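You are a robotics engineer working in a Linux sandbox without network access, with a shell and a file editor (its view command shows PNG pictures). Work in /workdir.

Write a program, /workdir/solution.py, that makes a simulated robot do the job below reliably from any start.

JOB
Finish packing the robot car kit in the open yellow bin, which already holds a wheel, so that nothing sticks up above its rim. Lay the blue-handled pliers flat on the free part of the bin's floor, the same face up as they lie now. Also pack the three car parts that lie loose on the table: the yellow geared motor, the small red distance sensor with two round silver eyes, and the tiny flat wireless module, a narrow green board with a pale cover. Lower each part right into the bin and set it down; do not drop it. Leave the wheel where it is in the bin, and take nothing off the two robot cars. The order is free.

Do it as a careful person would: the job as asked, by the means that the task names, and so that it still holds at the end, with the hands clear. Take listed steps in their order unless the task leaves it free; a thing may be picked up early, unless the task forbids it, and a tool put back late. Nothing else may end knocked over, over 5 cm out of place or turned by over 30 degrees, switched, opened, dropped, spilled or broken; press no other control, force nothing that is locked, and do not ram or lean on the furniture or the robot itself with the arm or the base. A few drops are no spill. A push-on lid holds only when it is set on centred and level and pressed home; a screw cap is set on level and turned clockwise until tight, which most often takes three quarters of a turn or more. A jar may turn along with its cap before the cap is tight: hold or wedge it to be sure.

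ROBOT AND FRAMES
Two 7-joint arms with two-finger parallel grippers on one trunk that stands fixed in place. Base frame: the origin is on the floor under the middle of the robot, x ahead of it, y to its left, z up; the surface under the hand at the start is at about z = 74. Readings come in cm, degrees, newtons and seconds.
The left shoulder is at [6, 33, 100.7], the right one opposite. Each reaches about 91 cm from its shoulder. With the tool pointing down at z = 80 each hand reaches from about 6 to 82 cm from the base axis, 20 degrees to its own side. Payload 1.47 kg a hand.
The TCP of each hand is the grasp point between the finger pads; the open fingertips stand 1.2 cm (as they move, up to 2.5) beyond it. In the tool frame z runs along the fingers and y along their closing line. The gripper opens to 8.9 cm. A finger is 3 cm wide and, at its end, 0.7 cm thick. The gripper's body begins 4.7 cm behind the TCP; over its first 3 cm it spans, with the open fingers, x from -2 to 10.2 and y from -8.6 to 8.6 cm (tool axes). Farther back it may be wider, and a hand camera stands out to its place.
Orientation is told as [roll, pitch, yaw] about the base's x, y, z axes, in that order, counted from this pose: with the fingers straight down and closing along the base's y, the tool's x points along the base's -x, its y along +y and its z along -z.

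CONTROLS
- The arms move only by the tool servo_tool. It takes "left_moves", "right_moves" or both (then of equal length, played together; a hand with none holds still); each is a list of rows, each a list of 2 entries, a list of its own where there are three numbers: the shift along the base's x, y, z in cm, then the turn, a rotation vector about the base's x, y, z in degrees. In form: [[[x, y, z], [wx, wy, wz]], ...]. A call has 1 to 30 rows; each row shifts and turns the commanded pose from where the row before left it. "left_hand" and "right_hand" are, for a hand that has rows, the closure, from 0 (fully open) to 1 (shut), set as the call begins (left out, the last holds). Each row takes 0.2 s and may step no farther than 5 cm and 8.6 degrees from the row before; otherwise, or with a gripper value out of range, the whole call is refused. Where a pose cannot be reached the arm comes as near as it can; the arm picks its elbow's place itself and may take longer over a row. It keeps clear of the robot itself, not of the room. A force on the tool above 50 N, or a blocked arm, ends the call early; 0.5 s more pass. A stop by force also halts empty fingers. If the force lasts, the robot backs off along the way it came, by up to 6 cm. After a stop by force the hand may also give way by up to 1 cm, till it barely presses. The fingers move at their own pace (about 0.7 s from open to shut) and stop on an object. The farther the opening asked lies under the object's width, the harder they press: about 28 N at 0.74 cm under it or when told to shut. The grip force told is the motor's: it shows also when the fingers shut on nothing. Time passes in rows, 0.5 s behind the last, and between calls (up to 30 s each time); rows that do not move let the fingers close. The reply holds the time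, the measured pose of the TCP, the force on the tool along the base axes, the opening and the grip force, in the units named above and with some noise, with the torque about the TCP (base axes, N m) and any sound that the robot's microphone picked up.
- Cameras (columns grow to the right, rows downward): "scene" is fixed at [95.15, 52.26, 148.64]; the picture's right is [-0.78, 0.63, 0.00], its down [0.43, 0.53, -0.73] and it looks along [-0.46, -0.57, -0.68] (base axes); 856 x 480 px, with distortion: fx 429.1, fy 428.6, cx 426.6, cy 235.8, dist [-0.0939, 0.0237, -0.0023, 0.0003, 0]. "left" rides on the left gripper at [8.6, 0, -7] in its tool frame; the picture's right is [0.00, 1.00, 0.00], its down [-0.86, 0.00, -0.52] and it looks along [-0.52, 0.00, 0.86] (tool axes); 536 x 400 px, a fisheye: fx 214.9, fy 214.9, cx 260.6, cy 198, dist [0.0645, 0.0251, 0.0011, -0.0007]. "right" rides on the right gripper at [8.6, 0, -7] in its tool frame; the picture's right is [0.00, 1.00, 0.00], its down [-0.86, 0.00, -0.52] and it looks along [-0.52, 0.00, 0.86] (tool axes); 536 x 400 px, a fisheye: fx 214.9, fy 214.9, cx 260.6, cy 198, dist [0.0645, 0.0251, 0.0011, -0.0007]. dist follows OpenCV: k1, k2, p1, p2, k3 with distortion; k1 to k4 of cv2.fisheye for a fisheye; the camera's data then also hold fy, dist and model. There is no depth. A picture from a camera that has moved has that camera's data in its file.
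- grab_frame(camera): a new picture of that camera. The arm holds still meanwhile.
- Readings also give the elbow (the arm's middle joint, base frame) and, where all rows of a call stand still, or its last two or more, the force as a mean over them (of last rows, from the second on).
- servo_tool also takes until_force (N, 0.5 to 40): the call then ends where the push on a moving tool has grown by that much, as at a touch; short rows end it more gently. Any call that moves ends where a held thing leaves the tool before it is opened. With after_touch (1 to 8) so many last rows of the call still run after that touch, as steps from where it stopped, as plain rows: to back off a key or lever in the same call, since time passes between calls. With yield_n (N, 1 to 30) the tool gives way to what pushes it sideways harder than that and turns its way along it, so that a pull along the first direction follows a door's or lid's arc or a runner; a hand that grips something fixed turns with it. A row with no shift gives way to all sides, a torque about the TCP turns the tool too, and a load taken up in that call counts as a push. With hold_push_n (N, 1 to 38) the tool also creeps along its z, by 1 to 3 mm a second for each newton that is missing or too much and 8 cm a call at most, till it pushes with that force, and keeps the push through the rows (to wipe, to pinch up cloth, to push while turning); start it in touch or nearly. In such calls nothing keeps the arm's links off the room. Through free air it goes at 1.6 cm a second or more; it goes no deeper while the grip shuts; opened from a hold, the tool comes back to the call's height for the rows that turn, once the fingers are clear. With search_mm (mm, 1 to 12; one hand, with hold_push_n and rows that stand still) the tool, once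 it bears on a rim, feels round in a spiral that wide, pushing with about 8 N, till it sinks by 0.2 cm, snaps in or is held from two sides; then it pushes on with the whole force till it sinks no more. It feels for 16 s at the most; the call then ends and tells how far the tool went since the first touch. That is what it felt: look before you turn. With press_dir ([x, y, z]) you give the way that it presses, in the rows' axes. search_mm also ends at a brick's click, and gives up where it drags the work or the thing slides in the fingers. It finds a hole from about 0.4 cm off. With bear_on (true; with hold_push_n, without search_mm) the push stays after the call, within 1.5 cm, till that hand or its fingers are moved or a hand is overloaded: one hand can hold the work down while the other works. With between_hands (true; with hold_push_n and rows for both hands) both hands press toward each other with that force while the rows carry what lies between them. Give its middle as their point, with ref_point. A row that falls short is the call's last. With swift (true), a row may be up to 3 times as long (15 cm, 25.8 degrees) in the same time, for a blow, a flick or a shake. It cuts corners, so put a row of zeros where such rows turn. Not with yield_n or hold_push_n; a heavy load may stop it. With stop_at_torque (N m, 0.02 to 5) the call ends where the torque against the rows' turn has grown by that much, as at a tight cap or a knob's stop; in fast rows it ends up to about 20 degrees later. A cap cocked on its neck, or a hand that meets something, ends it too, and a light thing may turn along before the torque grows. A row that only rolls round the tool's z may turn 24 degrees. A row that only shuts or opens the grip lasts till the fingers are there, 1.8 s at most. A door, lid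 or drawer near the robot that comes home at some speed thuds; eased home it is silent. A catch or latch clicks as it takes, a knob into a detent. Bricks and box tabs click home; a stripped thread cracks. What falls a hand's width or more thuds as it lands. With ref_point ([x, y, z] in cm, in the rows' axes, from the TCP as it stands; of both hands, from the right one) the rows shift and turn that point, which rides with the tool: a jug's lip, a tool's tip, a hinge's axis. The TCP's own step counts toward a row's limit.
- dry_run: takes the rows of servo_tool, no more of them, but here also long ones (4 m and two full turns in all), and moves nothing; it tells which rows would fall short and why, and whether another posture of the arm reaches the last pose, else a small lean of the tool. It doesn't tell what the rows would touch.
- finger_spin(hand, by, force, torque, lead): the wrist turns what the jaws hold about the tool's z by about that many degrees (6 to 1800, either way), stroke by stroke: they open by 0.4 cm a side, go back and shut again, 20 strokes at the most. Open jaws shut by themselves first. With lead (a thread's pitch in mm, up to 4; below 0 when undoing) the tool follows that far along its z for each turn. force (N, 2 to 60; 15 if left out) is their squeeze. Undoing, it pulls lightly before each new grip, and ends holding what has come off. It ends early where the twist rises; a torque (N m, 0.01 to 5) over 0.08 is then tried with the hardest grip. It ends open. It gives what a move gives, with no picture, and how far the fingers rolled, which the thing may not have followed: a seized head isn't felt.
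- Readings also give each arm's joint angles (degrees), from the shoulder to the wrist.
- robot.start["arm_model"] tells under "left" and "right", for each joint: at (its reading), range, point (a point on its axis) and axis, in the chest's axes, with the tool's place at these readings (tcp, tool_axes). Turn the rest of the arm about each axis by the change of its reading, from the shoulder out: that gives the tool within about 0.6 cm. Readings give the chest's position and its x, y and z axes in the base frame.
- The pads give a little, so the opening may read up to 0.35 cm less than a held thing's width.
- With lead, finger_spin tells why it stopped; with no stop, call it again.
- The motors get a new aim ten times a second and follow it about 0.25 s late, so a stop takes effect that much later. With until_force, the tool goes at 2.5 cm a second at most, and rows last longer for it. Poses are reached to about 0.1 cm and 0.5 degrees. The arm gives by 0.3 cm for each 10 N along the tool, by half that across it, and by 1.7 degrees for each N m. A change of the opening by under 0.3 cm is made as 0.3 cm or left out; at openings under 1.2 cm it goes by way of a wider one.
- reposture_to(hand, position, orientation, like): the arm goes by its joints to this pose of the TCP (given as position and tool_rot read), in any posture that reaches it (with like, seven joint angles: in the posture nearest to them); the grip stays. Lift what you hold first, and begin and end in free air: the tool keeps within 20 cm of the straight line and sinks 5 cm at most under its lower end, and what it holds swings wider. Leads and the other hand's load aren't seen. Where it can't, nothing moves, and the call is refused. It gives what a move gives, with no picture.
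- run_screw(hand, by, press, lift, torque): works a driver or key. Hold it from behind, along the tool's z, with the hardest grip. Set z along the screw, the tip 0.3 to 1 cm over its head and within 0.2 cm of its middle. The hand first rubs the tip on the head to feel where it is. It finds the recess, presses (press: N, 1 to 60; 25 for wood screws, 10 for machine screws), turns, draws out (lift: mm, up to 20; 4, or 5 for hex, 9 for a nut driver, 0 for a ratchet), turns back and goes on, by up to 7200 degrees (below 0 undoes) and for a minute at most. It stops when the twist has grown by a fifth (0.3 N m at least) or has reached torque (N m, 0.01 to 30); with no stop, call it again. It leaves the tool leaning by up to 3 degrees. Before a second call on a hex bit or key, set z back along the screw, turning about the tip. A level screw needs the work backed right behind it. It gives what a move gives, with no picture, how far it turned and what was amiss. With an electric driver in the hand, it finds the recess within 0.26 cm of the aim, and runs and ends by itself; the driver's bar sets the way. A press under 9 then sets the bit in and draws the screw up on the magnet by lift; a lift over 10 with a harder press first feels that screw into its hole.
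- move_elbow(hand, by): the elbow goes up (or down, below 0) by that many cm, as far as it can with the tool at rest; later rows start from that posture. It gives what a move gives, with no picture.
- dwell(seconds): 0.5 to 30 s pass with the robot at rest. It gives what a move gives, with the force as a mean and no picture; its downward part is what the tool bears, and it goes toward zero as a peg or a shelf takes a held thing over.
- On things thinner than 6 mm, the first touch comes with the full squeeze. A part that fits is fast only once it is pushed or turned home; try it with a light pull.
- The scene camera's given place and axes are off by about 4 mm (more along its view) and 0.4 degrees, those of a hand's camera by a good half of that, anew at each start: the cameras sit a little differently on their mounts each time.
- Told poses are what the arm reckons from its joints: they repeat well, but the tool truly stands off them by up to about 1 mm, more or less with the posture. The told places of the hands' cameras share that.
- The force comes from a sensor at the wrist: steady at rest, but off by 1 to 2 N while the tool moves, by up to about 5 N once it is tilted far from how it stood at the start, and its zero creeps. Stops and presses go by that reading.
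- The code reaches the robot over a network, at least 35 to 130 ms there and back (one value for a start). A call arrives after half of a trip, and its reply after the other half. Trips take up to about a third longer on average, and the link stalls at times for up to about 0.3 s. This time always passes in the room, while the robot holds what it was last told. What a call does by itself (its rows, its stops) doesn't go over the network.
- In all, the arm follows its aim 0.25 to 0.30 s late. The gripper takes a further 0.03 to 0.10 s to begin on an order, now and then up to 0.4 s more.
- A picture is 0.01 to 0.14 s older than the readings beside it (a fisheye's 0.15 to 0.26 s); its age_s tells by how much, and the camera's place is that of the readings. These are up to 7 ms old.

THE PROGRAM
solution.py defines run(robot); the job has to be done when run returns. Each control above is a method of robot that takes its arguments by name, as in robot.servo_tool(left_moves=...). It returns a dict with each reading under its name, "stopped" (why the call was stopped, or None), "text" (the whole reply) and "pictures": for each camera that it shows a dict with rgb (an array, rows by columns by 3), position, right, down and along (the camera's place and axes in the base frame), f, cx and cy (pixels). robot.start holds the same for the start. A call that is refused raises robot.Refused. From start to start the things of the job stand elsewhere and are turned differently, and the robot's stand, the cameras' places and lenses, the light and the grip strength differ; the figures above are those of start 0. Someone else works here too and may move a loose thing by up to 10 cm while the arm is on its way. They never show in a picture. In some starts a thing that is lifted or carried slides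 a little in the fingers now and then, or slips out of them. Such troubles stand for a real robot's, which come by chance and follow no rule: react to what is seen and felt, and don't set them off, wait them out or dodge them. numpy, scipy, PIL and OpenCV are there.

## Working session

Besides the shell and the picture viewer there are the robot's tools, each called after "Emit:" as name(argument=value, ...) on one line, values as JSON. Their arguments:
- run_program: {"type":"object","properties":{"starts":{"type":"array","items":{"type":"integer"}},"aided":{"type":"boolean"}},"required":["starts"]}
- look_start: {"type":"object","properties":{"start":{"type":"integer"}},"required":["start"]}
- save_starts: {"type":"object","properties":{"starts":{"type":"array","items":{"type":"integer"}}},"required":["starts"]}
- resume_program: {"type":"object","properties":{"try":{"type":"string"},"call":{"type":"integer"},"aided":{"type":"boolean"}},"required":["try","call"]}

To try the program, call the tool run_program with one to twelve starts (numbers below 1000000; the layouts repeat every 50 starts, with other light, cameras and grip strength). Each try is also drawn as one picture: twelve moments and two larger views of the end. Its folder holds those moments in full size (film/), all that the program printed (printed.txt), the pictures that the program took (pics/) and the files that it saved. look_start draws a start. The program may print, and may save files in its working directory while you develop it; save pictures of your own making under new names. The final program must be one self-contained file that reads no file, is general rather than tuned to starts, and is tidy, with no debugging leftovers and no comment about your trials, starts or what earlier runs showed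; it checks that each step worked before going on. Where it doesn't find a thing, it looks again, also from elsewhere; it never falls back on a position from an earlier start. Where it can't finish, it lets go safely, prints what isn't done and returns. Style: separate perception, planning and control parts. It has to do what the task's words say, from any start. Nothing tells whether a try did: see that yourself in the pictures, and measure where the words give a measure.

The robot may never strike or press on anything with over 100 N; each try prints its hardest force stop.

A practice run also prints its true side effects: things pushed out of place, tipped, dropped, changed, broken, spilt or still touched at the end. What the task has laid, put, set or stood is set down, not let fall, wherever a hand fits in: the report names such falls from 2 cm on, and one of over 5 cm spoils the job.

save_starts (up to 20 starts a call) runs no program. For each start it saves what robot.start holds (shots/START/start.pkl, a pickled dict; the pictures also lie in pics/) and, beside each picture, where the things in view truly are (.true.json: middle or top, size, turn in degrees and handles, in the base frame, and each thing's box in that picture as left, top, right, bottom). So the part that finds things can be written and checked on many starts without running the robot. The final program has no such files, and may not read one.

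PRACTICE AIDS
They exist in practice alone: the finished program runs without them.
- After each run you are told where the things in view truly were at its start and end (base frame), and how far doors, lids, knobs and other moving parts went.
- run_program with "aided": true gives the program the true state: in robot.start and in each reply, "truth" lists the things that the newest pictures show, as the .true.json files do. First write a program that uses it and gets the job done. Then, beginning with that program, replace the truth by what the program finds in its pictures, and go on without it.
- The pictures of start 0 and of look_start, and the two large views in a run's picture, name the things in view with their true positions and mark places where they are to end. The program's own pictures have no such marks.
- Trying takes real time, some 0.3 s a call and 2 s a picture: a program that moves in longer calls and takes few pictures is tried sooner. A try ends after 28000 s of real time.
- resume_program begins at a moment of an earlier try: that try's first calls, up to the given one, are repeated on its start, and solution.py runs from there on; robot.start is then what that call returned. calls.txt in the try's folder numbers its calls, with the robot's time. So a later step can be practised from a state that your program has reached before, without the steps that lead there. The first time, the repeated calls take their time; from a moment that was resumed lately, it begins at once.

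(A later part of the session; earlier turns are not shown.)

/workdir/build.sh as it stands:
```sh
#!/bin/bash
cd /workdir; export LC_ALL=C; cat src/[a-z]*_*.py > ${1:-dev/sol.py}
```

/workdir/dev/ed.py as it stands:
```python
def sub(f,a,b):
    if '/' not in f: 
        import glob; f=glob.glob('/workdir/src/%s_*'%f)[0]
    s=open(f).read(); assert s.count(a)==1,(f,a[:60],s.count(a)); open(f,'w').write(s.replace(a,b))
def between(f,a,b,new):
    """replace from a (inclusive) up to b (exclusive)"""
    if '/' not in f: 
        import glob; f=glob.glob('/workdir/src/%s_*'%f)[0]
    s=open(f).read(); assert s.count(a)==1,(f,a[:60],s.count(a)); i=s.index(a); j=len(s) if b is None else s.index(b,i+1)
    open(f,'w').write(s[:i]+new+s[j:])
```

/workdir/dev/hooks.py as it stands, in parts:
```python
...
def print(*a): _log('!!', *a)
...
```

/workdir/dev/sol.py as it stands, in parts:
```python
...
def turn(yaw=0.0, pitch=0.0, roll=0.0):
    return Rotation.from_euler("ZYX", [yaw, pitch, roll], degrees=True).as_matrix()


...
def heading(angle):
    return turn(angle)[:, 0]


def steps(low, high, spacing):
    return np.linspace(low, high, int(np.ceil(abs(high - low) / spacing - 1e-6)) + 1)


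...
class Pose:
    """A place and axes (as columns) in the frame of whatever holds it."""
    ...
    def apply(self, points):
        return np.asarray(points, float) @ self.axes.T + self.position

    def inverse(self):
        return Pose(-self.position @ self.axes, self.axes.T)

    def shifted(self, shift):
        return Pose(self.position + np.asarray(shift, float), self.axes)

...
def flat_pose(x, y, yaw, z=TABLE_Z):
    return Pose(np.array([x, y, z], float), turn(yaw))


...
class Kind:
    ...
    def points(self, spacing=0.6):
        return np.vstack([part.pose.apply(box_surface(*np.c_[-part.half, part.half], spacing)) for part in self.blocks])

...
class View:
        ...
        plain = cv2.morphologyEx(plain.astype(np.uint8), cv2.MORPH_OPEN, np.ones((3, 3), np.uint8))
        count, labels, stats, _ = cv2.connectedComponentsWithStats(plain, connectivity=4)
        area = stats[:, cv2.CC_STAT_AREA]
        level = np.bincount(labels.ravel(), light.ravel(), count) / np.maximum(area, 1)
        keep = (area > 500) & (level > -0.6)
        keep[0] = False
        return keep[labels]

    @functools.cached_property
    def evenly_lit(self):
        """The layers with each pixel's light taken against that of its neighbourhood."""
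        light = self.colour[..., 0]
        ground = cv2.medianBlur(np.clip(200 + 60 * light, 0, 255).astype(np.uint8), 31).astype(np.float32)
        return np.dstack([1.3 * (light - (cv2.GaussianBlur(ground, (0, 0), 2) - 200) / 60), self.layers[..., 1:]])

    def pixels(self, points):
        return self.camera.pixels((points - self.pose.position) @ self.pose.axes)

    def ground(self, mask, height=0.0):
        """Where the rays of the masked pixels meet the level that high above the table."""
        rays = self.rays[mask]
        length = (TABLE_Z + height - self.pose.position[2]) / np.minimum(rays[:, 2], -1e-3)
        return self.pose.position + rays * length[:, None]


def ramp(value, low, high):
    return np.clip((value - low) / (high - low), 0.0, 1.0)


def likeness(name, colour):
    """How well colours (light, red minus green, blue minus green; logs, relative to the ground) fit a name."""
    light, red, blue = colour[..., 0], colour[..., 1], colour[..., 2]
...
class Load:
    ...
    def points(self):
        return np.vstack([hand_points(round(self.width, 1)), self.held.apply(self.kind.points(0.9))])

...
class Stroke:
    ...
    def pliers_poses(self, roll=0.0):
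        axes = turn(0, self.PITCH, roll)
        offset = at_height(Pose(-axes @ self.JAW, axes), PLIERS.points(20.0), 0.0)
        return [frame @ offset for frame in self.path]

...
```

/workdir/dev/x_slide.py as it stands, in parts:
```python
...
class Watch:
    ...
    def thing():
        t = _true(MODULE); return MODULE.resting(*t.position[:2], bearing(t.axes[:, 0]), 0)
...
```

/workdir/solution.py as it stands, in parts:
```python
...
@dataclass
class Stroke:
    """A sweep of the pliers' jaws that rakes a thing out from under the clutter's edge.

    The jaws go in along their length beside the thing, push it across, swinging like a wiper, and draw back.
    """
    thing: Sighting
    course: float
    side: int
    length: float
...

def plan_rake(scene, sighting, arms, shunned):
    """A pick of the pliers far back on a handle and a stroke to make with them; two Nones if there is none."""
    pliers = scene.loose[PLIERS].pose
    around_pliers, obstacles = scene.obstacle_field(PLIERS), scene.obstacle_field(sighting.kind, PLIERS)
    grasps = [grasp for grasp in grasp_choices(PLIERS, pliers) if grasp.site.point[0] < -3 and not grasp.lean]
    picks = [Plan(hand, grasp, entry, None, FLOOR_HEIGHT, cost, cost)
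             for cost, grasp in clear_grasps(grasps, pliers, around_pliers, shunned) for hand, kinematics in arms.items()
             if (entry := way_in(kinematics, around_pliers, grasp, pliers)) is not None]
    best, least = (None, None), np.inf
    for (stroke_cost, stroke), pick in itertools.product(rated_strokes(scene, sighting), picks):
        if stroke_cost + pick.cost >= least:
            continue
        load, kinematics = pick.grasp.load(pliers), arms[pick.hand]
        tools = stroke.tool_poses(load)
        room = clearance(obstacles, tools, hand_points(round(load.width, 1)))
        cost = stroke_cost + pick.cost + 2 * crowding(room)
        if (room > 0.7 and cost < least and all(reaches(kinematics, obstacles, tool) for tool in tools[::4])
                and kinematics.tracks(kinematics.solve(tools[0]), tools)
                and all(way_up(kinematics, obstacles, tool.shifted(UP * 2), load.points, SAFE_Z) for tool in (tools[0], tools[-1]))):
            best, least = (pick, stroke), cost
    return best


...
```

```bash
cd /workdir; cat src/d_match.py src/e_bin.py src/f_space.py
```

```text
def ramp(value, low, high):
    return np.clip((value - low) / (high - low), 0.0, 1.0)


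def likeness(name, colour):
    """How well colours (light, red minus green, blue minus green; logs, relative to the ground) fit a name."""
    light, red, blue = colour[..., 0], colour[..., 1], colour[..., 2]
    if name == "blue":
        return ramp(blue - red, 0.12, 0.55) * ramp(blue, 0.05, 0.2)
    if name == "yellow":
        return ramp(-blue, 0.3, 1.1) * ramp(red, 0.6, 0.4)
    if name == "red":
        return ramp(red, 0.08, 0.45) * ramp(blue, -0.45, -0.2)
    if name == "green":
        return ramp(-red, 0.04, 0.35) * ramp(blue, 0.05, -0.08) * ramp(light, 0.0, -0.3)
    grey = ramp(np.maximum(np.abs(red), np.abs(blue)), 0.45, 0.12)
    if name == "dark":
        return ramp(light, -0.1, -0.7) * (0.3 + 0.7 * grey)
    if name == "metal":
        return grey
    if name == "white":
        return grey * ramp(light, -0.2, 0.2)
    return grey * ramp(light, -0.6, -0.1)


@dataclass
class Sighting:
    """Where a thing is and how well the pictures bear that out; a score of 0 stands for a mere guess."""
    kind: Kind
    pose: Pose
    score: float


class Matcher:
    """Finds one kind of thing by laying its outline, as each camera would see it, over the pictures."""
    WITNESSES = 2

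    def __init__(self, kind):
        self.kind = kind
        self.outlines = {}

    def layers(self, view):
        return view.layers

    def outline(self, direction):
        """The points seen along a direction in the thing's frame, by colour, with a rim and a halo around them."""
        key = tuple(np.round(6 * direction / np.linalg.norm(direction)).astype(int))
        if key not in self.outlines:
            self.outlines[key] = self.cast(np.array(key) / np.linalg.norm(key) + [1e-4, 2e-4, 3e-4])
        return self.outlines[key]

    def cast(self, direction):
        kind = self.kind
        first = np.array([1.0, 0, 0]) - direction * direction[0]
        first /= np.linalg.norm(first)
        plane = np.array([first, np.cross(direction, first)])
        spans = np.abs(kind.points(20.0) @ plane.T).max(0) + 1.8
        across = [steps(-span, span, kind.grain) for span in spans]
        origins = lattice(*across) @ plane
        depths = []
        for part in kind.blocks:
            start, run = part.pose.inverse().apply(origins), direction @ part.pose.axes
            ends = np.array([(-part.half - start) / run, (part.half - start) / run])
            enter, leave = ends.min(0).max(1), ends.max(0).min(1)
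            depths.append(np.where(enter < leave, enter, np.inf))
        depth, colours = np.min(depths, axis=0), np.array([part.colour for part in kind.blocks])[np.argmin(depths, axis=0)]
        hit = np.isfinite(depth)
        apart, nearest = ndimage.distance_transform_edt(~hit.reshape(len(across[0]), -1), kind.grain, return_indices=True)
        apart, depth = apart.ravel(), depth.reshape(apart.shape)[tuple(nearest)].ravel()
        surface = origins + depth[:, None] * direction
        groups = {"rim": surface[~hit & (apart < 3.1 * kind.grain)], "halo": surface[apart > 1.3][apart[apart > 1.3] < 1.7][::3]}
        groups.update({name: surface[hit & (colours == name)] for name in sorted(set(colours[hit]))})
        return {name: points for name, points in groups.items() if len(points) > 3}

    def scores(self, view, poses, on_table=True, thinning=1):
        """The fit (0 to 1) of nearly alike poses in one view, and the share of the thing that is in sight."""
        groups = self.outline((poses[0].position - view.pose.position) @ poses[0].axes)
        groups = {name: points[::thinning if len(points) > 12 * thinning else 1] for name, points in groups.items()}
        points = np.vstack(list(groups.values())) @ np.array([pose.axes.T for pose in poses])
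        values = sample(self.layers(view), view.pixels(points + np.array([pose.position for pose in poses])[:, None]))
        ends = np.cumsum([len(group) for group in groups.values()])
        parts = dict(zip(groups, np.split(values, ends[:-1], axis=1)))
        weight = (parts["rim"][..., 3] > 0.99) * (likeness("metal", parts["rim"]) + 0.01) + 1e-6
        ground = (parts["rim"][..., 0] * weight).sum(1) / weight.sum(1)
        total = np.zeros(len(poses)) if self.kind.key_colour in groups else np.full(len(poses), -3.0)
        count = 0.0
        for name, part in parts.items():
            colour = part[..., :3] - np.outer(ground, [1, 0, 0])[:, None]
            seen, bare = part[..., 3] > 0.99, np.maximum(part[..., 3] - 1, 0)
            if name == "halo":
                fit = 0.12 + 0.88 * bare if on_table else 1 - likeness(self.kind.key_colour, colour)
            elif name == "rim":
                fit = (1 - likeness(self.kind.key_colour, colour)) * (likeness("pale", colour) if on_table else 1)
            else:
                fit = likeness(name, colour) * (1 - 0.9 * bare)
            power = {"rim": 2.0, "halo": 0.7, "metal": 0.7}.get(name, 1.0)
            total += power * np.log(((fit * seen).sum(1) + 0.3) / (seen.sum(1) + 1.0))
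            count += power
        in_sight = (values[:, ends[1]:, 3] > 0.99).mean(1)
        return np.exp(total / count) * ramp(in_sight, 0.1, 0.55), in_sight

    def seeds(self, view):
        """Where on the table patches of the thing's own colour and about its size are seen."""
        kind = self.kind
        mask = (likeness(kind.key_colour, self.layers(view)) > 0.45) & view.visible & (view.rays[..., 2] < -0.3)
        count, labels, stats, _ = cv2.connectedComponentsWithStats(mask.astype(np.uint8))
        if count < 2:
            return []
        places = view.ground(mask, -kind.points(20.0)[:, 2].min())
        sizes = stats[1:, cv2.CC_STAT_AREA]
        middles = np.array([np.bincount(labels[mask], axis)[1:] for axis in places.T]).T / sizes[:, None]
        ranges = np.linalg.norm(middles - view.pose.position, axis=1)
        areas = sizes * (ranges / view.camera.focal[0]) ** 2
        return middles[(areas > kind.key_area[0]) & (areas < kind.key_area[1]) & (ranges < 48) & (sizes > 5)]

    def guess(self, view, seed, floor):
        """The best coarse pose in each way of lying that puts the thing's own colour on the seed."""
        kind = self.kind
        shifts = lattice(*[np.array([-2.5, 0, 2.5]) * kind.grain] * 2, [0])
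        found = []
        for roll in kind.rolls:
            level = kind.resting(0, 0, 0, roll, floor)
            best = (0.0, None)
            for yaw in range(0, 360, 10 if kind is PLIERS else 20):
                axes = turn(yaw) @ level.axes
                poses = [Pose((seed - axes @ key + shift) * [1, 1, 0] + level.position, axes)
                         for key in kind.key_points for shift in shifts]
                scores = self.scores(view, poses, floor == TABLE_Z, thinning=5)[0]
                if scores.max() > best[0]:
                    best = (scores.max(), poses[int(np.argmax(scores))])
            found.append(Sighting(kind, best[1], best[0]))
        return found

    def joint_scores(self, views, poses, on_table=True):
        return np.mean([self.scores(view, poses, on_table)[0] for view in views], axis=0)

    def best_views(self, views, pose, on_table=True):
        """The views that bear a pose out best, among those that have it in sight."""
        rated = []
        for view in views:
            if np.linalg.norm(view.pose.position - pose.position) < 50:
                (score,), (seen,) = self.scores(view, [pose], on_table, thinning=2)
                if seen > 0.55:
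                    rated.append((score * (0.7 + 0.3 * seen), view))
        return [view for _, view in sorted(rated, key=lambda item: -item[0])[:self.WITNESSES]]

    def refine(self, views, pose, on_table=True):
        """Shift and turn a pose on its level until it fits the views best."""
        moves = lattice([0, -1, 1], [0, -1, 1], [0, -1, 1])
        swing = np.degrees(1.5 / self.kind.points(20.0)[:, 0].max())
        for step in (0.3, 0.15, 0.07, 0.03):
            for _ in range(6):
                poses = [Pose(pose.position + [x, y, 0], turn(swing * yaw) @ pose.axes) for x, y, yaw in moves * step]
                scores = self.joint_scores(views, poses, on_table)
                pose = poses[int(np.argmax(scores))]
                if np.argmax(scores) == 0:
                    break
        return Sighting(self.kind, pose, float(scores.max()))

    def search(self, views, allowed, hints=(), floor=TABLE_Z):
        """Sightings at allowed places, best first. Hinted poses are tried even where the thing's colour does not show."""
        on_table = floor == TABLE_Z
        guesses = [guess for view in views for seed in self.seeds(view) if allowed(seed)
                   for guess in self.guess(view, seed, floor) if guess.score > 0.3]
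        guesses += [Sighting(self.kind, pose, 1.0) for pose in hints]
        found, tried = [], []
        for guess in sorted(guesses, key=lambda item: -item.score):
            if len(tried) >= 12 + len(hints) or any(alike(guess.pose, other) for other in tried):
                continue
            tried.append(guess.pose)
            chosen = self.best_views(views, guess.pose, on_table)
            if len(chosen) >= min(len(views), self.WITNESSES - 1):
                found.append(self.refine(chosen, guess.pose, on_table))
        return sorted(found, key=lambda item: -item.score)


class ShadeMatcher(Matcher):
    """Suggests where the module may lie in deep shade: only its pattern of dark, pale and dark stands out there.

    Other things show that pattern too, so more views have to agree on a pose.
    """
    WITNESSES = 4

    def __init__(self):
        blocks = [replace(part, colour="pale" if part.colour == "white" else "dark") for part in MODULE.blocks]
        super().__init__(replace(MODULE, blocks=blocks, key_colour="dark", key_points=[(-1.35, 0, 0)], key_area=(0.4, 4.0)))

    def layers(self, view):
        return view.evenly_lit

    def hints(self, views, allowed):
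        poses = [sighting.pose for sighting in self.search(views, allowed)[:4]]
        return poses + [Pose(pose.position, turn(180) @ pose.axes) for pose in poses]

def yellow_outline(view, carried=None):
    """Rays along the outline of the large yellow patches, where neither hand, load nor frame cuts it."""
    hand = view.fingers | (view.patch(carried, 8) if carried else False)
    light, red, blue = np.moveaxis(view.colour, -1, 0)
    yellow = np.exp(light - 0.3 * red - 0.2 * blue) * ((np.exp(red) + 1) / 2 - np.exp(blue))
    mask = view.visible & (blue < -0.22) & (red > -0.05) & (red < 0.4)
    mask &= yellow > 0.45 * cv2.dilate(yellow, np.ones((5, 5), np.uint8))
    mask = cv2.morphologyEx(mask.astype(np.uint8), cv2.MORPH_CLOSE, np.ones((5, 5), np.uint8))
    _, labels, stats, _ = cv2.connectedComponentsWithStats(mask)
    areas = stats[labels, cv2.CC_STAT_AREA] * mask
    mask = areas > max(1200, 0.15 * areas.max())
    joined = (mask | (cv2.dilate(hand.astype(np.uint8), disc(3)) > 0)).astype(np.uint8)
    columns, rows = np.vstack(cv2.findContours(joined, cv2.RETR_EXTERNAL, cv2.CHAIN_APPROX_NONE)[0])[::4, 0].T
    inner = cv2.erode((view.visible & ~hand).astype(np.uint8), disc(5), borderValue=0) > 0
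    return view.rays[rows, columns][inner[rows, columns]]


def edge_gaps(pose, origins, rays):
    """How far each ray passes from the nearest of those edges that form the bin's silhouette."""
    origins, rays = pose.inverse().apply(origins), (rays @ pose.axes)[:, None]
    facing = np.einsum("efk,nk->nef", BIN_EDGE_FACES[..., :3], origins) - BIN_EDGE_FACES[..., 3]
    silhouette = (facing.prod(-1) < 0) | (np.abs(facing).min(-1) < 1.0)
    starts, runs = origins[:, None] - BIN_EDGES[:, 0], BIN_EDGES[:, 1] - BIN_EDGES[:, 0]
    starts = starts - (starts * rays).sum(-1, keepdims=True) * rays
    runs = runs - (runs * rays).sum(-1, keepdims=True) * rays
    share = np.clip((starts * runs).sum(-1) / ((runs * runs).sum(-1) + 1e-9), 0, 1)
    return np.where(silhouette, np.linalg.norm(starts - share[..., None] * runs, axis=-1), 100.0).min(1)


def fit_bin(views, guesses, scales, carried=None):
    """The bin's pose whose edges best follow the yellow outlines, and the share of them that it explains.

    Among fits that are about as good, the one from the first guess is taken.
    """
    outlines = [yellow_outline(view, carried) for view in views]
    rays = np.vstack(outlines)
    origins = np.vstack([np.tile(view.pose.position, (len(part), 1)) for view, part in zip(views, outlines)])
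    if len(rays) < 30:
        return None, 0.0

    def gaps(values, thinning=1):
        return edge_gaps(flat_pose(*values[:2], 5 * values[2]), origins[::thinning], rays[::thinning])

    def settle(values, scale, thinning):
        simplex = values + np.vstack([np.zeros(3), scale * np.eye(3)])
        return minimize(lambda trial: np.log1p((gaps(trial, thinning) / scale) ** 2).mean(), values, method="Nelder-Mead",
                        options={"initial_simplex": simplex, "xatol": 0.05 * scale, "fatol": 1.0})

    results = []
    for guess in guesses:
        values = np.r_[guess.position[:2], bearing(guess.axes[:, 0]) / 5]
        for scale in scales:
            result = settle(values, scale, 1 + len(rays) // 400)
            values = result.x
        results.append(result)
    best = min(results, key=lambda item: item.fun + 0.1 * (item is not results[0]))
    values = settle(best.x, scales[-1], 1).x
    return flat_pose(*values[:2], 5 * values[2]), float((gaps(values) < 0.4).mean())


def refit_bin(view, pose, carried):
    """The pose of a bin that may have been moved, from one view close above it, or None."""
    for spread, scales in ((1.5, (0.6, 0.2)), (7.0, (3.0, 1.0, 0.2))):
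        guesses = [pose.shifted(shift) for shift in lattice([0, -spread, spread], [0, -spread, spread], [0])]
        found, share = fit_bin([view], guesses, scales, carried)
        if share > 0.75:
            return found
    return None


def find_bin(views):
    """The bin's pose from several views, or None."""
    places = np.vstack([view.ground((likeness("yellow", view.colour) > 0.6) & view.visible, 6.0) for view in views])
    if len(places) < 2000:
        return None
    middle = np.median(places, axis=0)
    guesses = [flat_pose(middle[0], middle[1], yaw) for yaw in range(0, 360, 45)]
    pose, share = fit_bin(views, guesses, (3.0, 1.0, 0.25))
    return pose if share > 0.5 else None


def find_wheel(views, bin_pose):
    """The middle of the dark tyre in the bin, in the bin's frame."""
    middles = lattice(steps(-3.75, 3.75, 0.25), steps(-8, 8, 0.25), [WHEEL_HEIGHT])
    tyre = np.array([heading(angle) for angle in range(0, 360, 20)]) * (WHEEL_RADIUS - 0.3)
    points = bin_pose.apply(middles[:, None] + tyre)
    votes = np.zeros(len(middles))
    for view in views:
        if np.linalg.norm((view.pose.position - bin_pose.position)[:2]) < 25:
            values = sample(view.layers, view.pixels(points))
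            votes += (ramp(values[..., 0], -0.7, -1.2) * ramp(values[..., 2], -0.8, -0.4) * (values[..., 3] > 0.99)).mean(1)
    return middles[np.argmax(votes), :2]


class Field:
    """Distances to the nearest obstacle on a grid; outside the grid the nearest cell counts."""

    def __init__(self, origin, cell, values):
        self.origin, self.cell, self.values = np.asarray(origin, float), cell, values.astype(np.float32)

    def __call__(self, points):
        places = ((points - self.origin) / self.cell).reshape(-1, 3).T
        return ndimage.map_coordinates(self.values, places, order=1, mode="nearest").reshape(points.shape[:-1])


class Clutter:
    """The room that other things may take up: all that no camera has looked through onto the bare table."""
    CELL = 0.5
    LOW = np.array([10.25, -62.25, TABLE_Z + 0.25])
    HIGH = np.array([115.25, 62.25, TABLE_Z + 31.25])
    TALLEST = 21.0
    OVERHANG = 14.0

    def __init__(self):
        self.axes = [steps(low, high, self.CELL) for low, high in zip(self.LOW, self.HIGH)]
        self.solid = np.ones([len(axis) for axis in self.axes], bool)
        self.solid[:, :, self.axes[2] > TABLE_Z + self.TALLEST] = False
        self.table = np.zeros(self.solid.shape[:2], bool)
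        self.cached = None

    def carve(self, view, sightings, bin_pose):
        """Clear what a view shows to be empty. The bin and the things to pack are kept apart, as models.

        The line of sight to a thing is cleared only at its own level, as thin wires may cross it higher up.
        """
        empty = view.bare.astype(np.uint8)
        yellow = cv2.dilate((likeness("yellow", view.colour) > 0.4).astype(np.uint8), np.ones((9, 9), np.uint8))
        cells = np.argwhere(self.solid)
        points = (self.LOW + cells * self.CELL).astype(np.float32)
        offsets = points - view.pose.position
        ranges = np.linalg.norm(offsets, axis=1)
        near = (ranges < 60) & (offsets[:, 2] < -0.3 * ranges)
        cells, points, offsets, ranges = cells[near], points[near], offsets[near], ranges[near]
        if not len(cells):
            return
        pixels = view.pixels(points)
        needed = np.maximum(0.2 * view.camera.focal[0] / ranges, 1.0)

        def inside(mask):
            return sample(cv2.distanceTransform(mask * view.visible, cv2.DIST_L2, 3), pixels) > needed

        free = inside(empty)
        for sighting in sightings:
            top = sighting.pose.apply(sighting.kind.points(20.0))[:, 2].max()
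            free |= (points[:, 2] < top + self.CELL) & inside(empty | view.patch(sighting, 7))
        self.table[tuple(cells[free & (cells[:, 2] == 0), :2].T)] = True
        rim_level = points + offsets * ((TABLE_Z + RIM_HEIGHT / 2 - points[:, 2]) / offsets[:, 2])[:, None]
        towards_bin = (np.abs(bin_pose.inverse().apply(rim_level)[:, :2]) < [14, 18]).all(1)
        free |= towards_bin & (points[:, 2] > TABLE_Z + RIM_HEIGHT) & inside(empty | yellow)
        self.solid[tuple(cells[free].T)] = False
        self.cached = None

    def obstacles(self, bin_pose):
        """Solid cells that hang together with something standing on the table."""
        columns = lattice(self.axes[0], self.axes[1], [TABLE_Z])
        local = np.abs(bin_pose.inverse().apply(columns)[:, :2]).reshape(self.table.shape + (2,))
        under_bin = (local < [10.5, 14.7]).all(2)
        top = np.zeros(self.table.shape, np.uint8)
        cv2.fillConvexPoly(top, cv2.convexHull(np.argwhere(self.table)[:, ::-1].astype(np.int32)), 1)
        standing = self.solid[:, :, 0] & (cv2.erode(top, np.ones((13, 13), np.uint8)) > 0) & ~under_bin
        apart = ndimage.distance_transform_edt(~standing) * self.CELL
        overhang = np.minimum(self.OVERHANG, 2.0 + 3.0 * (self.axes[2] - TABLE_Z))
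        solid = self.solid & (apart[..., None] < overhang) & ~under_bin[..., None]
        roots = solid & (self.axes[2] < TABLE_Z + self.CELL)
        return ndimage.binary_dilation(roots, np.ones((3, 3, 3)), int(self.TALLEST / self.CELL), solid)

    def distances(self, bin_pose):
        if self.cached is None:
            self.cached = Field(self.LOW, self.CELL, ndimage.distance_transform_edt(~self.obstacles(bin_pose)) * self.CELL)
        return self.cached


@dataclass
class Scene:
    """All that is known of the table. The wheel and the packed things are kept in the bin's frame."""
    bin_pose: Pose
    wheel: np.ndarray
    clutter: Clutter = field(default_factory=Clutter)
    loose: dict = field(default_factory=dict)
    packed: dict = field(default_factory=dict)

    def guess(self, kind, pose):
        """Note where a thing should lie; it has to be looked for before it is taken."""
        self.loose[kind] = Sighting(kind, pose, 0.0)

    def in_bin(self, point):
        return bool((np.abs(self.bin_pose.inverse().apply(point)[:2]) < [7.3, 11.5]).all())

    def prisms(self, places, *without):
        """For the bin's walls and wheel, and for what is packed: level distances from places in its frame, and heights."""
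        def prism(part):
            corners = part.pose.apply(lattice(*np.c_[-part.half, part.half]))
            axes = turn(bearing(part.pose.axes[:, 0]))
            half = np.abs((corners - part.pose.position) @ axes).max(0)
            return Block(part.colour, Pose(part.pose.position, axes), np.r_[half[:2], 1e3]).distance(places), corners[:, 2].max()

        wheel = (np.linalg.norm(places[..., :2] - self.wheel, axis=-1) - WHEEL_RADIUS, WHEEL_HEIGHT)
        packed = [prism(replace(part, pose=pose @ part.pose))
                  for kind, pose in self.packed.items() if kind not in without for part in kind.blocks]
        return [prism(wall) for wall in BIN_WALLS] + [wheel], packed

    def obstacle_field(self, *without):
        """Distances from the clutter, the bin and the things other than the given ones."""
        clutter = self.clutter
        values = clutter.distances(self.bin_pose).values.copy()
        places = lattice(clutter.axes[0], clutter.axes[1], [TABLE_Z]).reshape(values.shape[:2] + (3,))
        near = np.linalg.norm(places - self.bin_pose.position, axis=-1) < 30
        fixed, packed = self.prisms(self.bin_pose.inverse().apply(places[near]), *without)
        values[near] = np.minimum(values[near], prism_distances(fixed + packed, clutter.axes[2] - TABLE_Z))
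        for kind, sighting in self.loose.items():
            if kind not in without:
                near = np.linalg.norm(places - sighting.pose.position, axis=-1) < 18
                points = places[near][:, None] + np.outer(clutter.axes[2] - TABLE_Z, UP)
                values[near] = np.minimum(values[near], kind.distance(sighting.pose.inverse().apply(points)))
        return Field(clutter.LOW, clutter.CELL, values)


def prism_distances(prisms, heights):
    """Distances from upright prisms, for each of their places and each of the heights."""
    result = np.float32(100.0)
    for apart, top in prisms:
        above = (heights - top).astype(np.float32)
        apart = apart[..., None].astype(np.float32)
        distance = np.hypot(np.maximum(apart, 0), np.maximum(above, 0)) + np.minimum(np.maximum(apart, above), 0)
        result = np.minimum(result, distance)
    return result
```

```bash
cd /workdir; cat dev/hooks.py; cat dev/t_rake.py; cat dev/t_rake2.py; python - <<'E'
import re
s=open('runs/028_start51/solution.py').read()
i=s.index('class Stroke'); j=s.index('def plan_rake')
print(s[i:j])
E
```

```text
# ---------------- DEV HOOKS ----------------
import builtins as _bi, pickle as _pk, time as _tm
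np.set_printoptions(precision=2, suppress=True, linewidth=170)
_T = {}
_N = [0]
_L = [None, 0]
_t0 = _tm.process_time()
def _log(*a):
    with open('log.txt', 'a') as f: _bi.print('[%3.0f|%d]' % (_L[0].readings['t'], _L[1]), *a, file=f)
def print(*a): _log('!!', *a)
_call = Link.call
def _lcall(self, control, **k):
    _L[0] = self; _L[1] += 1
    r = _call(self, control, **k)
    if r and 'as much as was asked' not in r: _log('STOP', control, r[:160])
    return r
Link.call = _lcall
def _true(kind):
    t = _T.get(kind.name)
    if t is None: return None
    x, y = t['centre'][:2]
    if kind.name == 'pliers':
        p = np.array([x, y, 0]) + 0.78 * heading(t['yaw'] + 90); x, y = p[:2]
    return Pose(np.array([x, y, t['centre'][2]]), turn(t['yaw'] + {MOTOR: 90, SENSOR: 3, MODULE: -14}.get(kind, 0)))
def _cmp(kind, pose):
    t = _true(kind)
    return '' if t is None else 'err %s %.0f tilt %s/%.0f' % (pose.position - t.position, wrap(bearing(pose.axes[:, 0]) - bearing(t.axes[:, 0])), _T[kind.name]['tilt'], np.degrees(np.arccos(np.clip(pose.axes[2, 2], -1, 1))))
def _picture(self):
    self.call("dwell", seconds=0.5)
    r = self.link.robot.grab_frame(camera=self.name); _L[1] += 1
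    if r.get('truth'): _T.clear()
    for t in r.get('truth') or []:
        if 'centre' in t: _T[t['name']] = t
    p = r['pictures'][self.name]
    ld = self.load and dict(kind=self.load.kind.name, held=(self.load.held.position, self.load.held.axes), site=self.load.site.point)
    sc = _SC[0] and dict(bin=(_SC[0].bin_pose.position, _SC[0].bin_pose.axes), packed={k.name: (v.position, v.axes) for k, v in _SC[0].packed.items()})
    _pk.dump(dict(p, hand=self.name, tool=(self.pose.position, self.pose.axes), w=self.opening, truth=r.get('truth'), stage=_STAGE[-1], load=ld, scene=sc), open('v%03d.pkl' % _N[0], 'wb')); _N[0] += 1
    if self.load: _log('  held #%d w %.2f' % (_N[0] - 1, self.opening), _cmp(self.load.kind, self.pose @ self.load.held))
    return p, self.pose, self.opening
Arm.picture = _picture
_STAGE = ['']
_SC = [None]
def _wrap(cls, name, after=None):
    if not hasattr(cls, name): return
    f = getattr(cls, name)
    def g(self, *a, **k):
        _STAGE.append(name)
        try: r = f(self, *a, **k)
        finally: _STAGE.pop()
        if after:
            m = after(self, r, *a, **k)
            if m is not None: _log(name, m)
        return r
    setattr(cls, name, g)
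def _plan(self, p, *a):
    if p is None: return None
    g = p.grasp
    return '%s %s site %s flip %d skew %d tilt %d lean %d play %.1f strain %.2f cost %.2f lvl %.1f -> %s%s' % (g.kind.name[:6], p.hand, np.array(g.site.point[:2] + (g.site.width,)), g.flip, g.skew, g.tilt, g.lean, g.play, p.strain, p.cost, p.level, 'FETCH' if p.target is None else '%s %s' % (p.target.position[:2], tool_angles(p.target.axes)), '')
def _binerr(self):
    _SC[0] = self.scene
    b = self.scene.bin_pose; t = _T.get('parts bin')
    return '%s %.1f %s' % (b.position[:2], bearing(b.axes[:, 0]), '' if t is None else 'true %s %s' % (t['centre'][:2], t['yaw']))
def _loose(s, k): return '%.2f %s' % (s.scene.loose[k].score, s.scene.loose[k].pose.position[:2]) if k in s.scene.loose else '-'
def _packed(s, k): return _cmp(k, s.scene.bin_pose @ s.scene.packed[k]) + ' at %s' % s.scene.packed[k].position if k in s.scene.packed else 'not packed'
_wrap(Scout, 'survey', lambda s, r: _binerr(s) + ' wheel %s ' % s.scene.wheel + ' | '.join(k.name[:4] + ' ' + _loose(s, k) for k in KINDS))
_wrap(Packer, 'plan', _plan)
_locate = Scout.locate
def _loc(s, k):
    n = _N[0]; _STAGE.append('search')
    try: _locate(s, k)
    finally:
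        _STAGE.pop()
        if _N[0] > n: _log('search #%d-%d' % (n, _N[0] - 1), _loose(s, k))
Scout.locate = _loc
_wrap(Scout, 'measure_load', lambda s, r, arm: _cmp(arm.load.kind, arm.pose @ arm.load.held))
_wrap(Packer, 'close_in', lambda s, r, arm, p: '#%d %.2f %s' % (_N[0] - 1, s.scene.loose[p.grasp.kind].score, _cmp(p.grasp.kind, r)))
_wrap(Packer, 'pinch', lambda s, r, arm, *a: 'w %.2f held %s' % (arm.opening, arm.load.held.position))
_wrap(Packer, 'carry', lambda s, r, arm, *a: 'w %.2f q %s elbow z %.0f' % (arm.opening, arm.reading('joint angles').round(), arm.reading('elbow')[2]))
_wrap(Scout, 'measure_bin', lambda s, r, *a: _binerr(s))
_wrap(Packer, 'lower', lambda s, r, arm, pose, *a, **k: '%s early %.2f at %s %s F %s w %.2f' % (r, _Z[0] - pose.position[2], (s.scene.bin_pose.inverse() @ pose).position, tool_angles(pose.axes).round(), arm.reading('force'), arm.opening))
_wrap(Packer, 'stow')
_wrap(Scout, 'confirm', lambda s, r, k: '#%d %s %s bin %s' % (_N[0] - 1, r, _packed(s, k), _binerr(s)))
_wrap(Packer, 'put_on_table', lambda *a: '')
_wrap(Packer, 'let_go', lambda *a: '')

import gzip as _gz
_init = Setback.__init__
def _sinit(self, *a):
    _init(self, *a)
    if _SC[0] is not None:
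        s = _SC[0]; P = lambda p: (p.position, p.axes)
        arms = _TEAM[0].arms
        d = dict(bin=P(s.bin_pose), wheel=s.wheel, solid=np.packbits(s.clutter.solid), table=s.clutter.table, loose={k.name: P(v.pose) for k, v in s.loose.items()},
                 packed={k.name: P(v) for k, v in s.packed.items()}, readings={k: v for k, v in _L[0].readings.items() if k != 'pictures'},
                 start={k: v for k, v in _L[0].robot.start.items() if k != 'pictures'},
                 loads={n: (a.load.kind.name, a.load.kind.sites.index(a.load.site), P(a.load.held), a.load.width, a.load.up) for n, a in arms.items() if a.load})
        _pk.dump(d, _gz.open('scene%03d.gz' % _L[1], 'wb'))
    _log('  setback', str(self)[:60], 'in', _STAGE[-1])
Setback.__init__ = _sinit
_TEAM = [None]
_wrap(Team, '__init__', lambda s, *a: _TEAM.__setitem__(0, s))

_Z = [0]
_servo = Arm.servo
def _sv(self, rows, **o):
    r = _servo(self, rows, **o)
    if 'until_force' in o: _Z[0] = self.pose.position[2]
    return r
Arm.servo = _sv

def _scene(robot):
    _L[1] += 1
    return robot.grab_frame(camera='scene')['pictures']['scene']
def _proj(p, pts):
    loc = (np.array(pts, float) - p['position']) @ np.array([p['right'], p['down'], p['along']]).T
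    K = np.array([[p['f'], 0, p['cx']], [0, p['fy'], p['cy']], [0, 0, 1]])
    return cv2.projectPoints(loc, np.zeros(3), np.zeros(3), K, np.array(p['dist'], float))[0][:, 0]
class _Watch:
    def __init__(s, robot, bx):
        s.robot = robot; p = _scene(robot); s.g = cv2.cvtColor(p['rgb'], cv2.COLOR_RGB2GRAY); s.C = []
        for xs in ((46, 54), (56, 64)):
            m = np.zeros_like(s.g); cv2.fillConvexPoly(m, cv2.convexHull(_proj(p, lattice(xs, [3, 10], [79, 81]) + [*bx, 0]).astype(np.int32)), 1)
            s.C.append(cv2.goodFeaturesToTrack(s.g, 60, 0.02, 3, mask=m))
        s.k = np.linalg.norm(np.array([bx[0] + 52, bx[1] + 6, 80]) - p['position']) / p['f']
    def __call__(s):
        g = cv2.cvtColor(_scene(s.robot)['rgb'], cv2.COLOR_RGB2GRAY); out = []
        for c in s.C:
            n, ok, _ = cv2.calcOpticalFlowPyrLK(s.g, g, c, None, winSize=(11, 11), maxLevel=2)
            out.append(np.linalg.norm(np.median((n - c)[:, 0], 0)) * s.k)
        return '%.1f/%.1f' % tuple(out)
_W = [None]
_rake = Packer.rake
def _wrake(self, arm, stroke):
    s = stroke
    if not _W[0]: _W[0] = _Watch(arm.link.robot, self.scene.bin_pose.position[:2])
    _log('!! RAKE tilt %.0f course %d side %d len %d swing %d to %s' % (tool_angles(s.tool_poses(arm.load)[0].axes)[1], s.course, s.side, s.length, s.swing, s.track[-1].position[:2].round(1)))
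    try: return _rake(self, arm, s)
    finally:
        _log('!! car moved', _W[0]()); arm.picture()
Packer.rake = _wrake
from rv import *
from t_map import hm
import os
K=load_scene('017_start1/scene146.gz')[1]; ims=[]
def get(n,last,poses=None):
    f='/tmp/sc_%s.pkl'%n
    if not os.path.exists(f):
        R=Run(n); last=last or [i for i,s in R.stages() if s=='close_in' and i>19][0]
        sc,R=rebuild(n,last,KINDS,poses); sc.clutter.cached=None
        pickle.dump((sc.bin_pose,sc.wheel,np.packbits(sc.clutter.solid),sc.clutter.table,{k.name:v.pose for k,v in sc.loose.items()}),open(f,'wb'))
    b,w,s,t,l=pickle.load(open(f,'rb')); sc=Scene(b,w); c=sc.clutter; c.solid=np.unpackbits(s)[:c.solid.size].reshape(c.solid.shape).astype(bool); c.table=t
    sc.loose={KN[k]:Sighting(KN[k],p,1) for k,p in l.items()}; return sc
CASES=(('024_start1',None,None),('024_start51',None,None),('024_start15',None,None),('024_start65',None,None),('020_start7',24,{MODULE:MODULE.resting(75.8,18.4,-4,0)}))
if __name__=='__main__':
  for n,last,poses in CASES:
    sc=get(n,last,poses); m=sc.loose[MODULE]; t=time.time()
    RS=rated_strokes(sc,m); print(n,m.pose.position,len(RS),'%.1fs'%(time.time()-t),[(round(float(c),1),s.course,s.side,s.length,s.swing) for c,s in RS[:4]])
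    t=time.time(); r=plan_rake(sc,m,K,[]); mark=None
    if r[0]:
        p,s=r; g=p.grasp; ld=g.load(sc.loose[PLIERS].pose); ob=sc.obstacle_field(MODULE,PLIERS)
        print('   ',p.hand,g.site.point,g.flip,g.tilt,'tipdir %.1f'%ld.held.axes[0,0],'|',s.course,s.side,s.length,s.swing,'end',s.track[-1].position,'room %.1f'%headroom(ob)(s.track[-1].position),'hand %.1f'%clearance(ob,s.tool_poses(ld),hand_points(1.4)),'%.1fs'%(time.time()-t))
        T=s.tool_poses(ld); mark=np.vstack([T[k].apply(ld.points) for k in (9,9+s.length)])
        sc.loose[MODULE]=Sighting(MODULE,s.track[-1],1); pp=plan_pick(sc,sc.loose[MODULE],K,'left',[]); print('    then',pp and (round(pp.strain,1),pp.grasp.tilt,pp.target is None))
    ims+=hm(sc,m.pose.position-[6,4,0],20,mark=mark)
  save(ims,4)
from t_rake import *
for n,last,poses in CASES[0:3:2]:
    sc=get(n,last,poses); m=sc.loose[MODULE]; ob=sc.obstacle_field(MODULE,PLIERS); P=sc.loose[PLIERS].pose
    G=[g for g in grasp_choices(PLIERS,P) if g.site.point[0]<-3 and not g.lean]
    print(n)
    for c,s in rated_strokes(sc,m)[:14]:
        R=[(clearance(ob,s.tool_poses(g.load(P)),hand_points(1.4)),g.tilt,g.load(P).held.axes[0,0]) for g in G]
        print(' %.1f'%c,s.course,s.side,s.length,s.swing,s.track[-1].position[:2],'room %.1f'%headroom(ob)(s.track[-1].position),'intr %.0f'%intrusion(ob,s.pliers_poses(),PLIERS.points()),np.array(max(R)))
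class Stroke:
    """A sweep of the pliers' jaws that rakes a thing out from under the clutter's edge.

    The jaws go in along their length beside the thing, push it across, swinging like a wiper, and draw back.
    """
    thing: Sighting
    course: float
    side: int
    length: float
    swing: float

    JAW = np.array([5.2, 0.0, 0.0])
    GAP = 1.55
    RUN_UP = 9.0
    PITCH = 8.0
    ROLL = 8.0

    def sweep(self):
        """Level frames on the table under the jaws while they go across."""
        pose, across = self.thing.pose, self.side * heading(self.course + 90)
        beside = (pose.apply(self.thing.kind.points(20.0)) @ across).max() - pose.position @ across + self.GAP
        frames = [flat_pose(*(pose.position + beside * across)[:2], self.course)]
        for course in self.course - self.side * self.swing * np.linspace(0, 1, int(self.length) + 1)[1:]:
            frames.append(Pose(frames[-1].position + heading(course - 90 * self.side), turn(course)))
        return frames

    def path(self):
        first, last = self.sweep[0], self.sweep[-1]
        aside = last.shifted(self.side * last.axes[:, 1])
        return ([first.shifted(-back * first.axes[:, 0]) for back in steps(self.RUN_UP, 1, 1.0)] + self.sweep
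                + [aside.shifted(-back * last.axes[:, 0]) for back in steps(0, 6, 1.5)])

    def track(self):
        """The thing's poses while it is pushed along."""
        return [frame @ self.sweep[0].inverse() @ self.thing.pose for frame in self.sweep]

    def pliers_poses(self, roll=0.0):
        axes = turn(0, self.PITCH, roll)
        offset = at_height(Pose(-axes @ self.JAW, axes), PLIERS.points(20.0), 0.0)
        return [frame @ offset for frame in self.path]

    def tool_poses(self, load):
        return [pose @ load.held.inverse() for pose in self.pliers_poses(self.ROLL * load.site.free_side[1])]


def intrusion(obstacles, poses, points):
    """About how much room that may be taken (in cubic cm) the points go through."""
    swept = np.vstack([pose.apply(points) for pose in poses])
    return len(np.unique(np.round(swept[obstacles(swept) < LEAST_ROOM] / 0.5), axis=0)) / 8


def rated_strokes(scene, sighting):
    """Strokes with their costs, cheapest first: they keep out of the clutter and leave the thing in the open."""
    obstacles = scene.obstacle_field(sighting.kind, PLIERS)
    room, points = headroom(obstacles), PLIERS.points()
    rated = []
    for values in itertools.product(range(-90, 91, 10), (1, -1), (6, 9, 12, 15), (0, 20, 40, 60)):
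        stroke = Stroke(sighting, *values)
        pliers, rooms = stroke.pliers_poses(), room(np.array([pose.position for pose in stroke.track]))
        if rooms[-1] > max(rooms[0], 0) + 1.0 and clearance(obstacles, pliers[::2], points[points[:, 0] < -3]) > LEAST_ROOM:
            cost = (0.1 * intrusion(obstacles, pliers, points) + 0.2 * intrusion(obstacles, stroke.track, sighting.kind.points())
                    + 1.5 * (rooms[0] - rooms.min()) + 0.2 * max(0.0, 6.0 - rooms[-1]) ** 2
                    + 0.1 * stroke.length + 0.01 * stroke.swing + 0.05 * stroke.track[-1].position[0])
            rated.append((cost, stroke))
    return sorted(rated, key=lambda item: item[0])
```

```bash
cd /workdir; cat dev/ed.py; python - <<'E'
import sys; sys.path.insert(0,'dev')
from ed import *
between('g','''    @functools.cached_property
    def track(self):''','''    def pliers_poses(self''','''    @functools.cached_property
    def sweep(self):
        """Level frames on the table under the jaws while they go across, a centimetre apart."""
        pose, across = self.thing.pose, self.side * heading(self.course + 90)
        beside = (pose.apply(self.thing.kind.points(20.0)) @ across).max() - pose.position @ across + self.GAP
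        frames = [flat_pose(*(pose.position + beside * across)[:2], self.course)]
        for course in self.course - self.side * self.swing * np.linspace(0, 1, self.length + 1)[1:]:
            frames.append(Pose(frames[-1].position + heading(course - 90 * self.side), turn(course)))
        return frames

    @functools.cached_property
    def path(self):
        first, last = self.sweep[0], self.sweep[-1]
        aside = last.shifted(self.side * last.axes[:, 1])
        return ([first.shifted(-back * first.axes[:, 0]) for back in steps(self.RUN_UP, 1, 1.0)] + self.sweep
                + [aside.shifted(-back * last.axes[:, 0]) for back in steps(0, 6, 1.5)])

    @functools.cached_property
    def track(self):
        """The thing's poses while it is pushed along."""
        return [frame @ self.sweep[0].inverse() @ self.thing.pose for frame in self.sweep]

''')
sub('g','0.05 * stroke.track[-1].position[0]','0.15 * stroke.track[-1].position[0]')
sub('g','''    return None



@dataclass
class Stroke''','''    return None


@dataclass
class Stroke''')
E
./build.sh; cd dev; sed -n '/def sweep(self):/,/def pliers_poses/p' sol.py | tail -5; python t_rake.py
```

```text
def sub(f,a,b):
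    if '/' not in f: 
        import glob; f=glob.glob('/workdir/src/%s_*'%f)[0]
    s=open(f).read(); assert s.count(a)==1,(f,a[:60],s.count(a)); open(f,'w').write(s.replace(a,b))
def between(f,a,b,new):
    """replace from a (inclusive) up to b (exclusive)"""
    if '/' not in f: 
        import glob; f=glob.glob('/workdir/src/%s_*'%f)[0]
    s=open(f).read(); assert s.count(a)==1,(f,a[:60],s.count(a)); i=s.index(a); j=len(s) if b is None else s.index(b,i+1)
    open(f,'w').write(s[:i]+new+s[j:])
    def track(self):
        """The thing's poses while it is pushed along."""
        return [frame @ self.sweep[0].inverse() @ self.thing.pose for frame in self.sweep]

    def pliers_poses(self, roll=0.0):
024_start1 [79.9  14.4  74.25] 71 1.4s [(14.5, 50, -1, 15, 40), (15.8, 50, -1, 15, 20), (17.0, 50, -1, 12, 20), (17.9, -10, 1, 15, 60)]
    left (-3.2, -1.92, 0) 1 20 tipdir 0.9 | 20 1 6 60 end [75.49  9.38 74.25] room 2.5 hand 1.2 4.4s
    then (3.8, 48, False)
024_start51 [79.76 14.35 74.25] 72 1.3s [(14.3, 50, -1, 15, 40), (15.5, 50, -1, 15, 20), (16.4, 50, -1, 12, 20), (17.4, -10, 1, 15, 60)]
    left (-3.2, -1.92, 0) 1 30 tipdir 0.9 | -10 1 15 60 end [68.18  5.38 74.25] room 4.4 hand 1.1 4.4s
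    then (0.1, 0, False)
024_start15 [81.46 12.01 74.25] 22 1.1s [(16.1, 30, -1, 15, 60), (18.8, -10, 1, 15, 60), (19.0, 30, -1, 15, 40), (19.1, 20, -1, 15, 60)]
    left (-3.2, 1.92, 0) 1 48 tipdir 0.7 | 20 -1 15 60 end [67.85 18.07 74.25] room 3.7 hand 1.4 4.0s
    then (0.2, -10, False)
024_start65 [81.52 12.02 74.25] 22 1.1s [(16.2, 30, -1, 15, 60), (18.9, -10, 1, 15, 60), (19.1, 40, 1, 6, 0), (19.2, 20, -1, 15, 60)]
    left (-3.2, 1.92, 0) 1 48 tipdir 0.7 | 20 -1 15 60 end [67.92 18.08 74.25] room 3.6 hand 1.0 4.3s
    then (0.2, -10, False)
020_start7 [75.8  18.4  74.25] 183 1.7s [(15.7, 40, -1, 15, 60), (15.7, -10, 1, 12, 60), (15.8, 30, -1, 15, 60), (15.8, -10, 1, 15, 60)]
    left (-3.2, 1.92, 0) 1 30 tipdir 0.9 | 40 -1 15 60 end [61.01 19.62 74.25] room 6.2 hand 2.4 8.0s
    then (0.1, 10, False)
```

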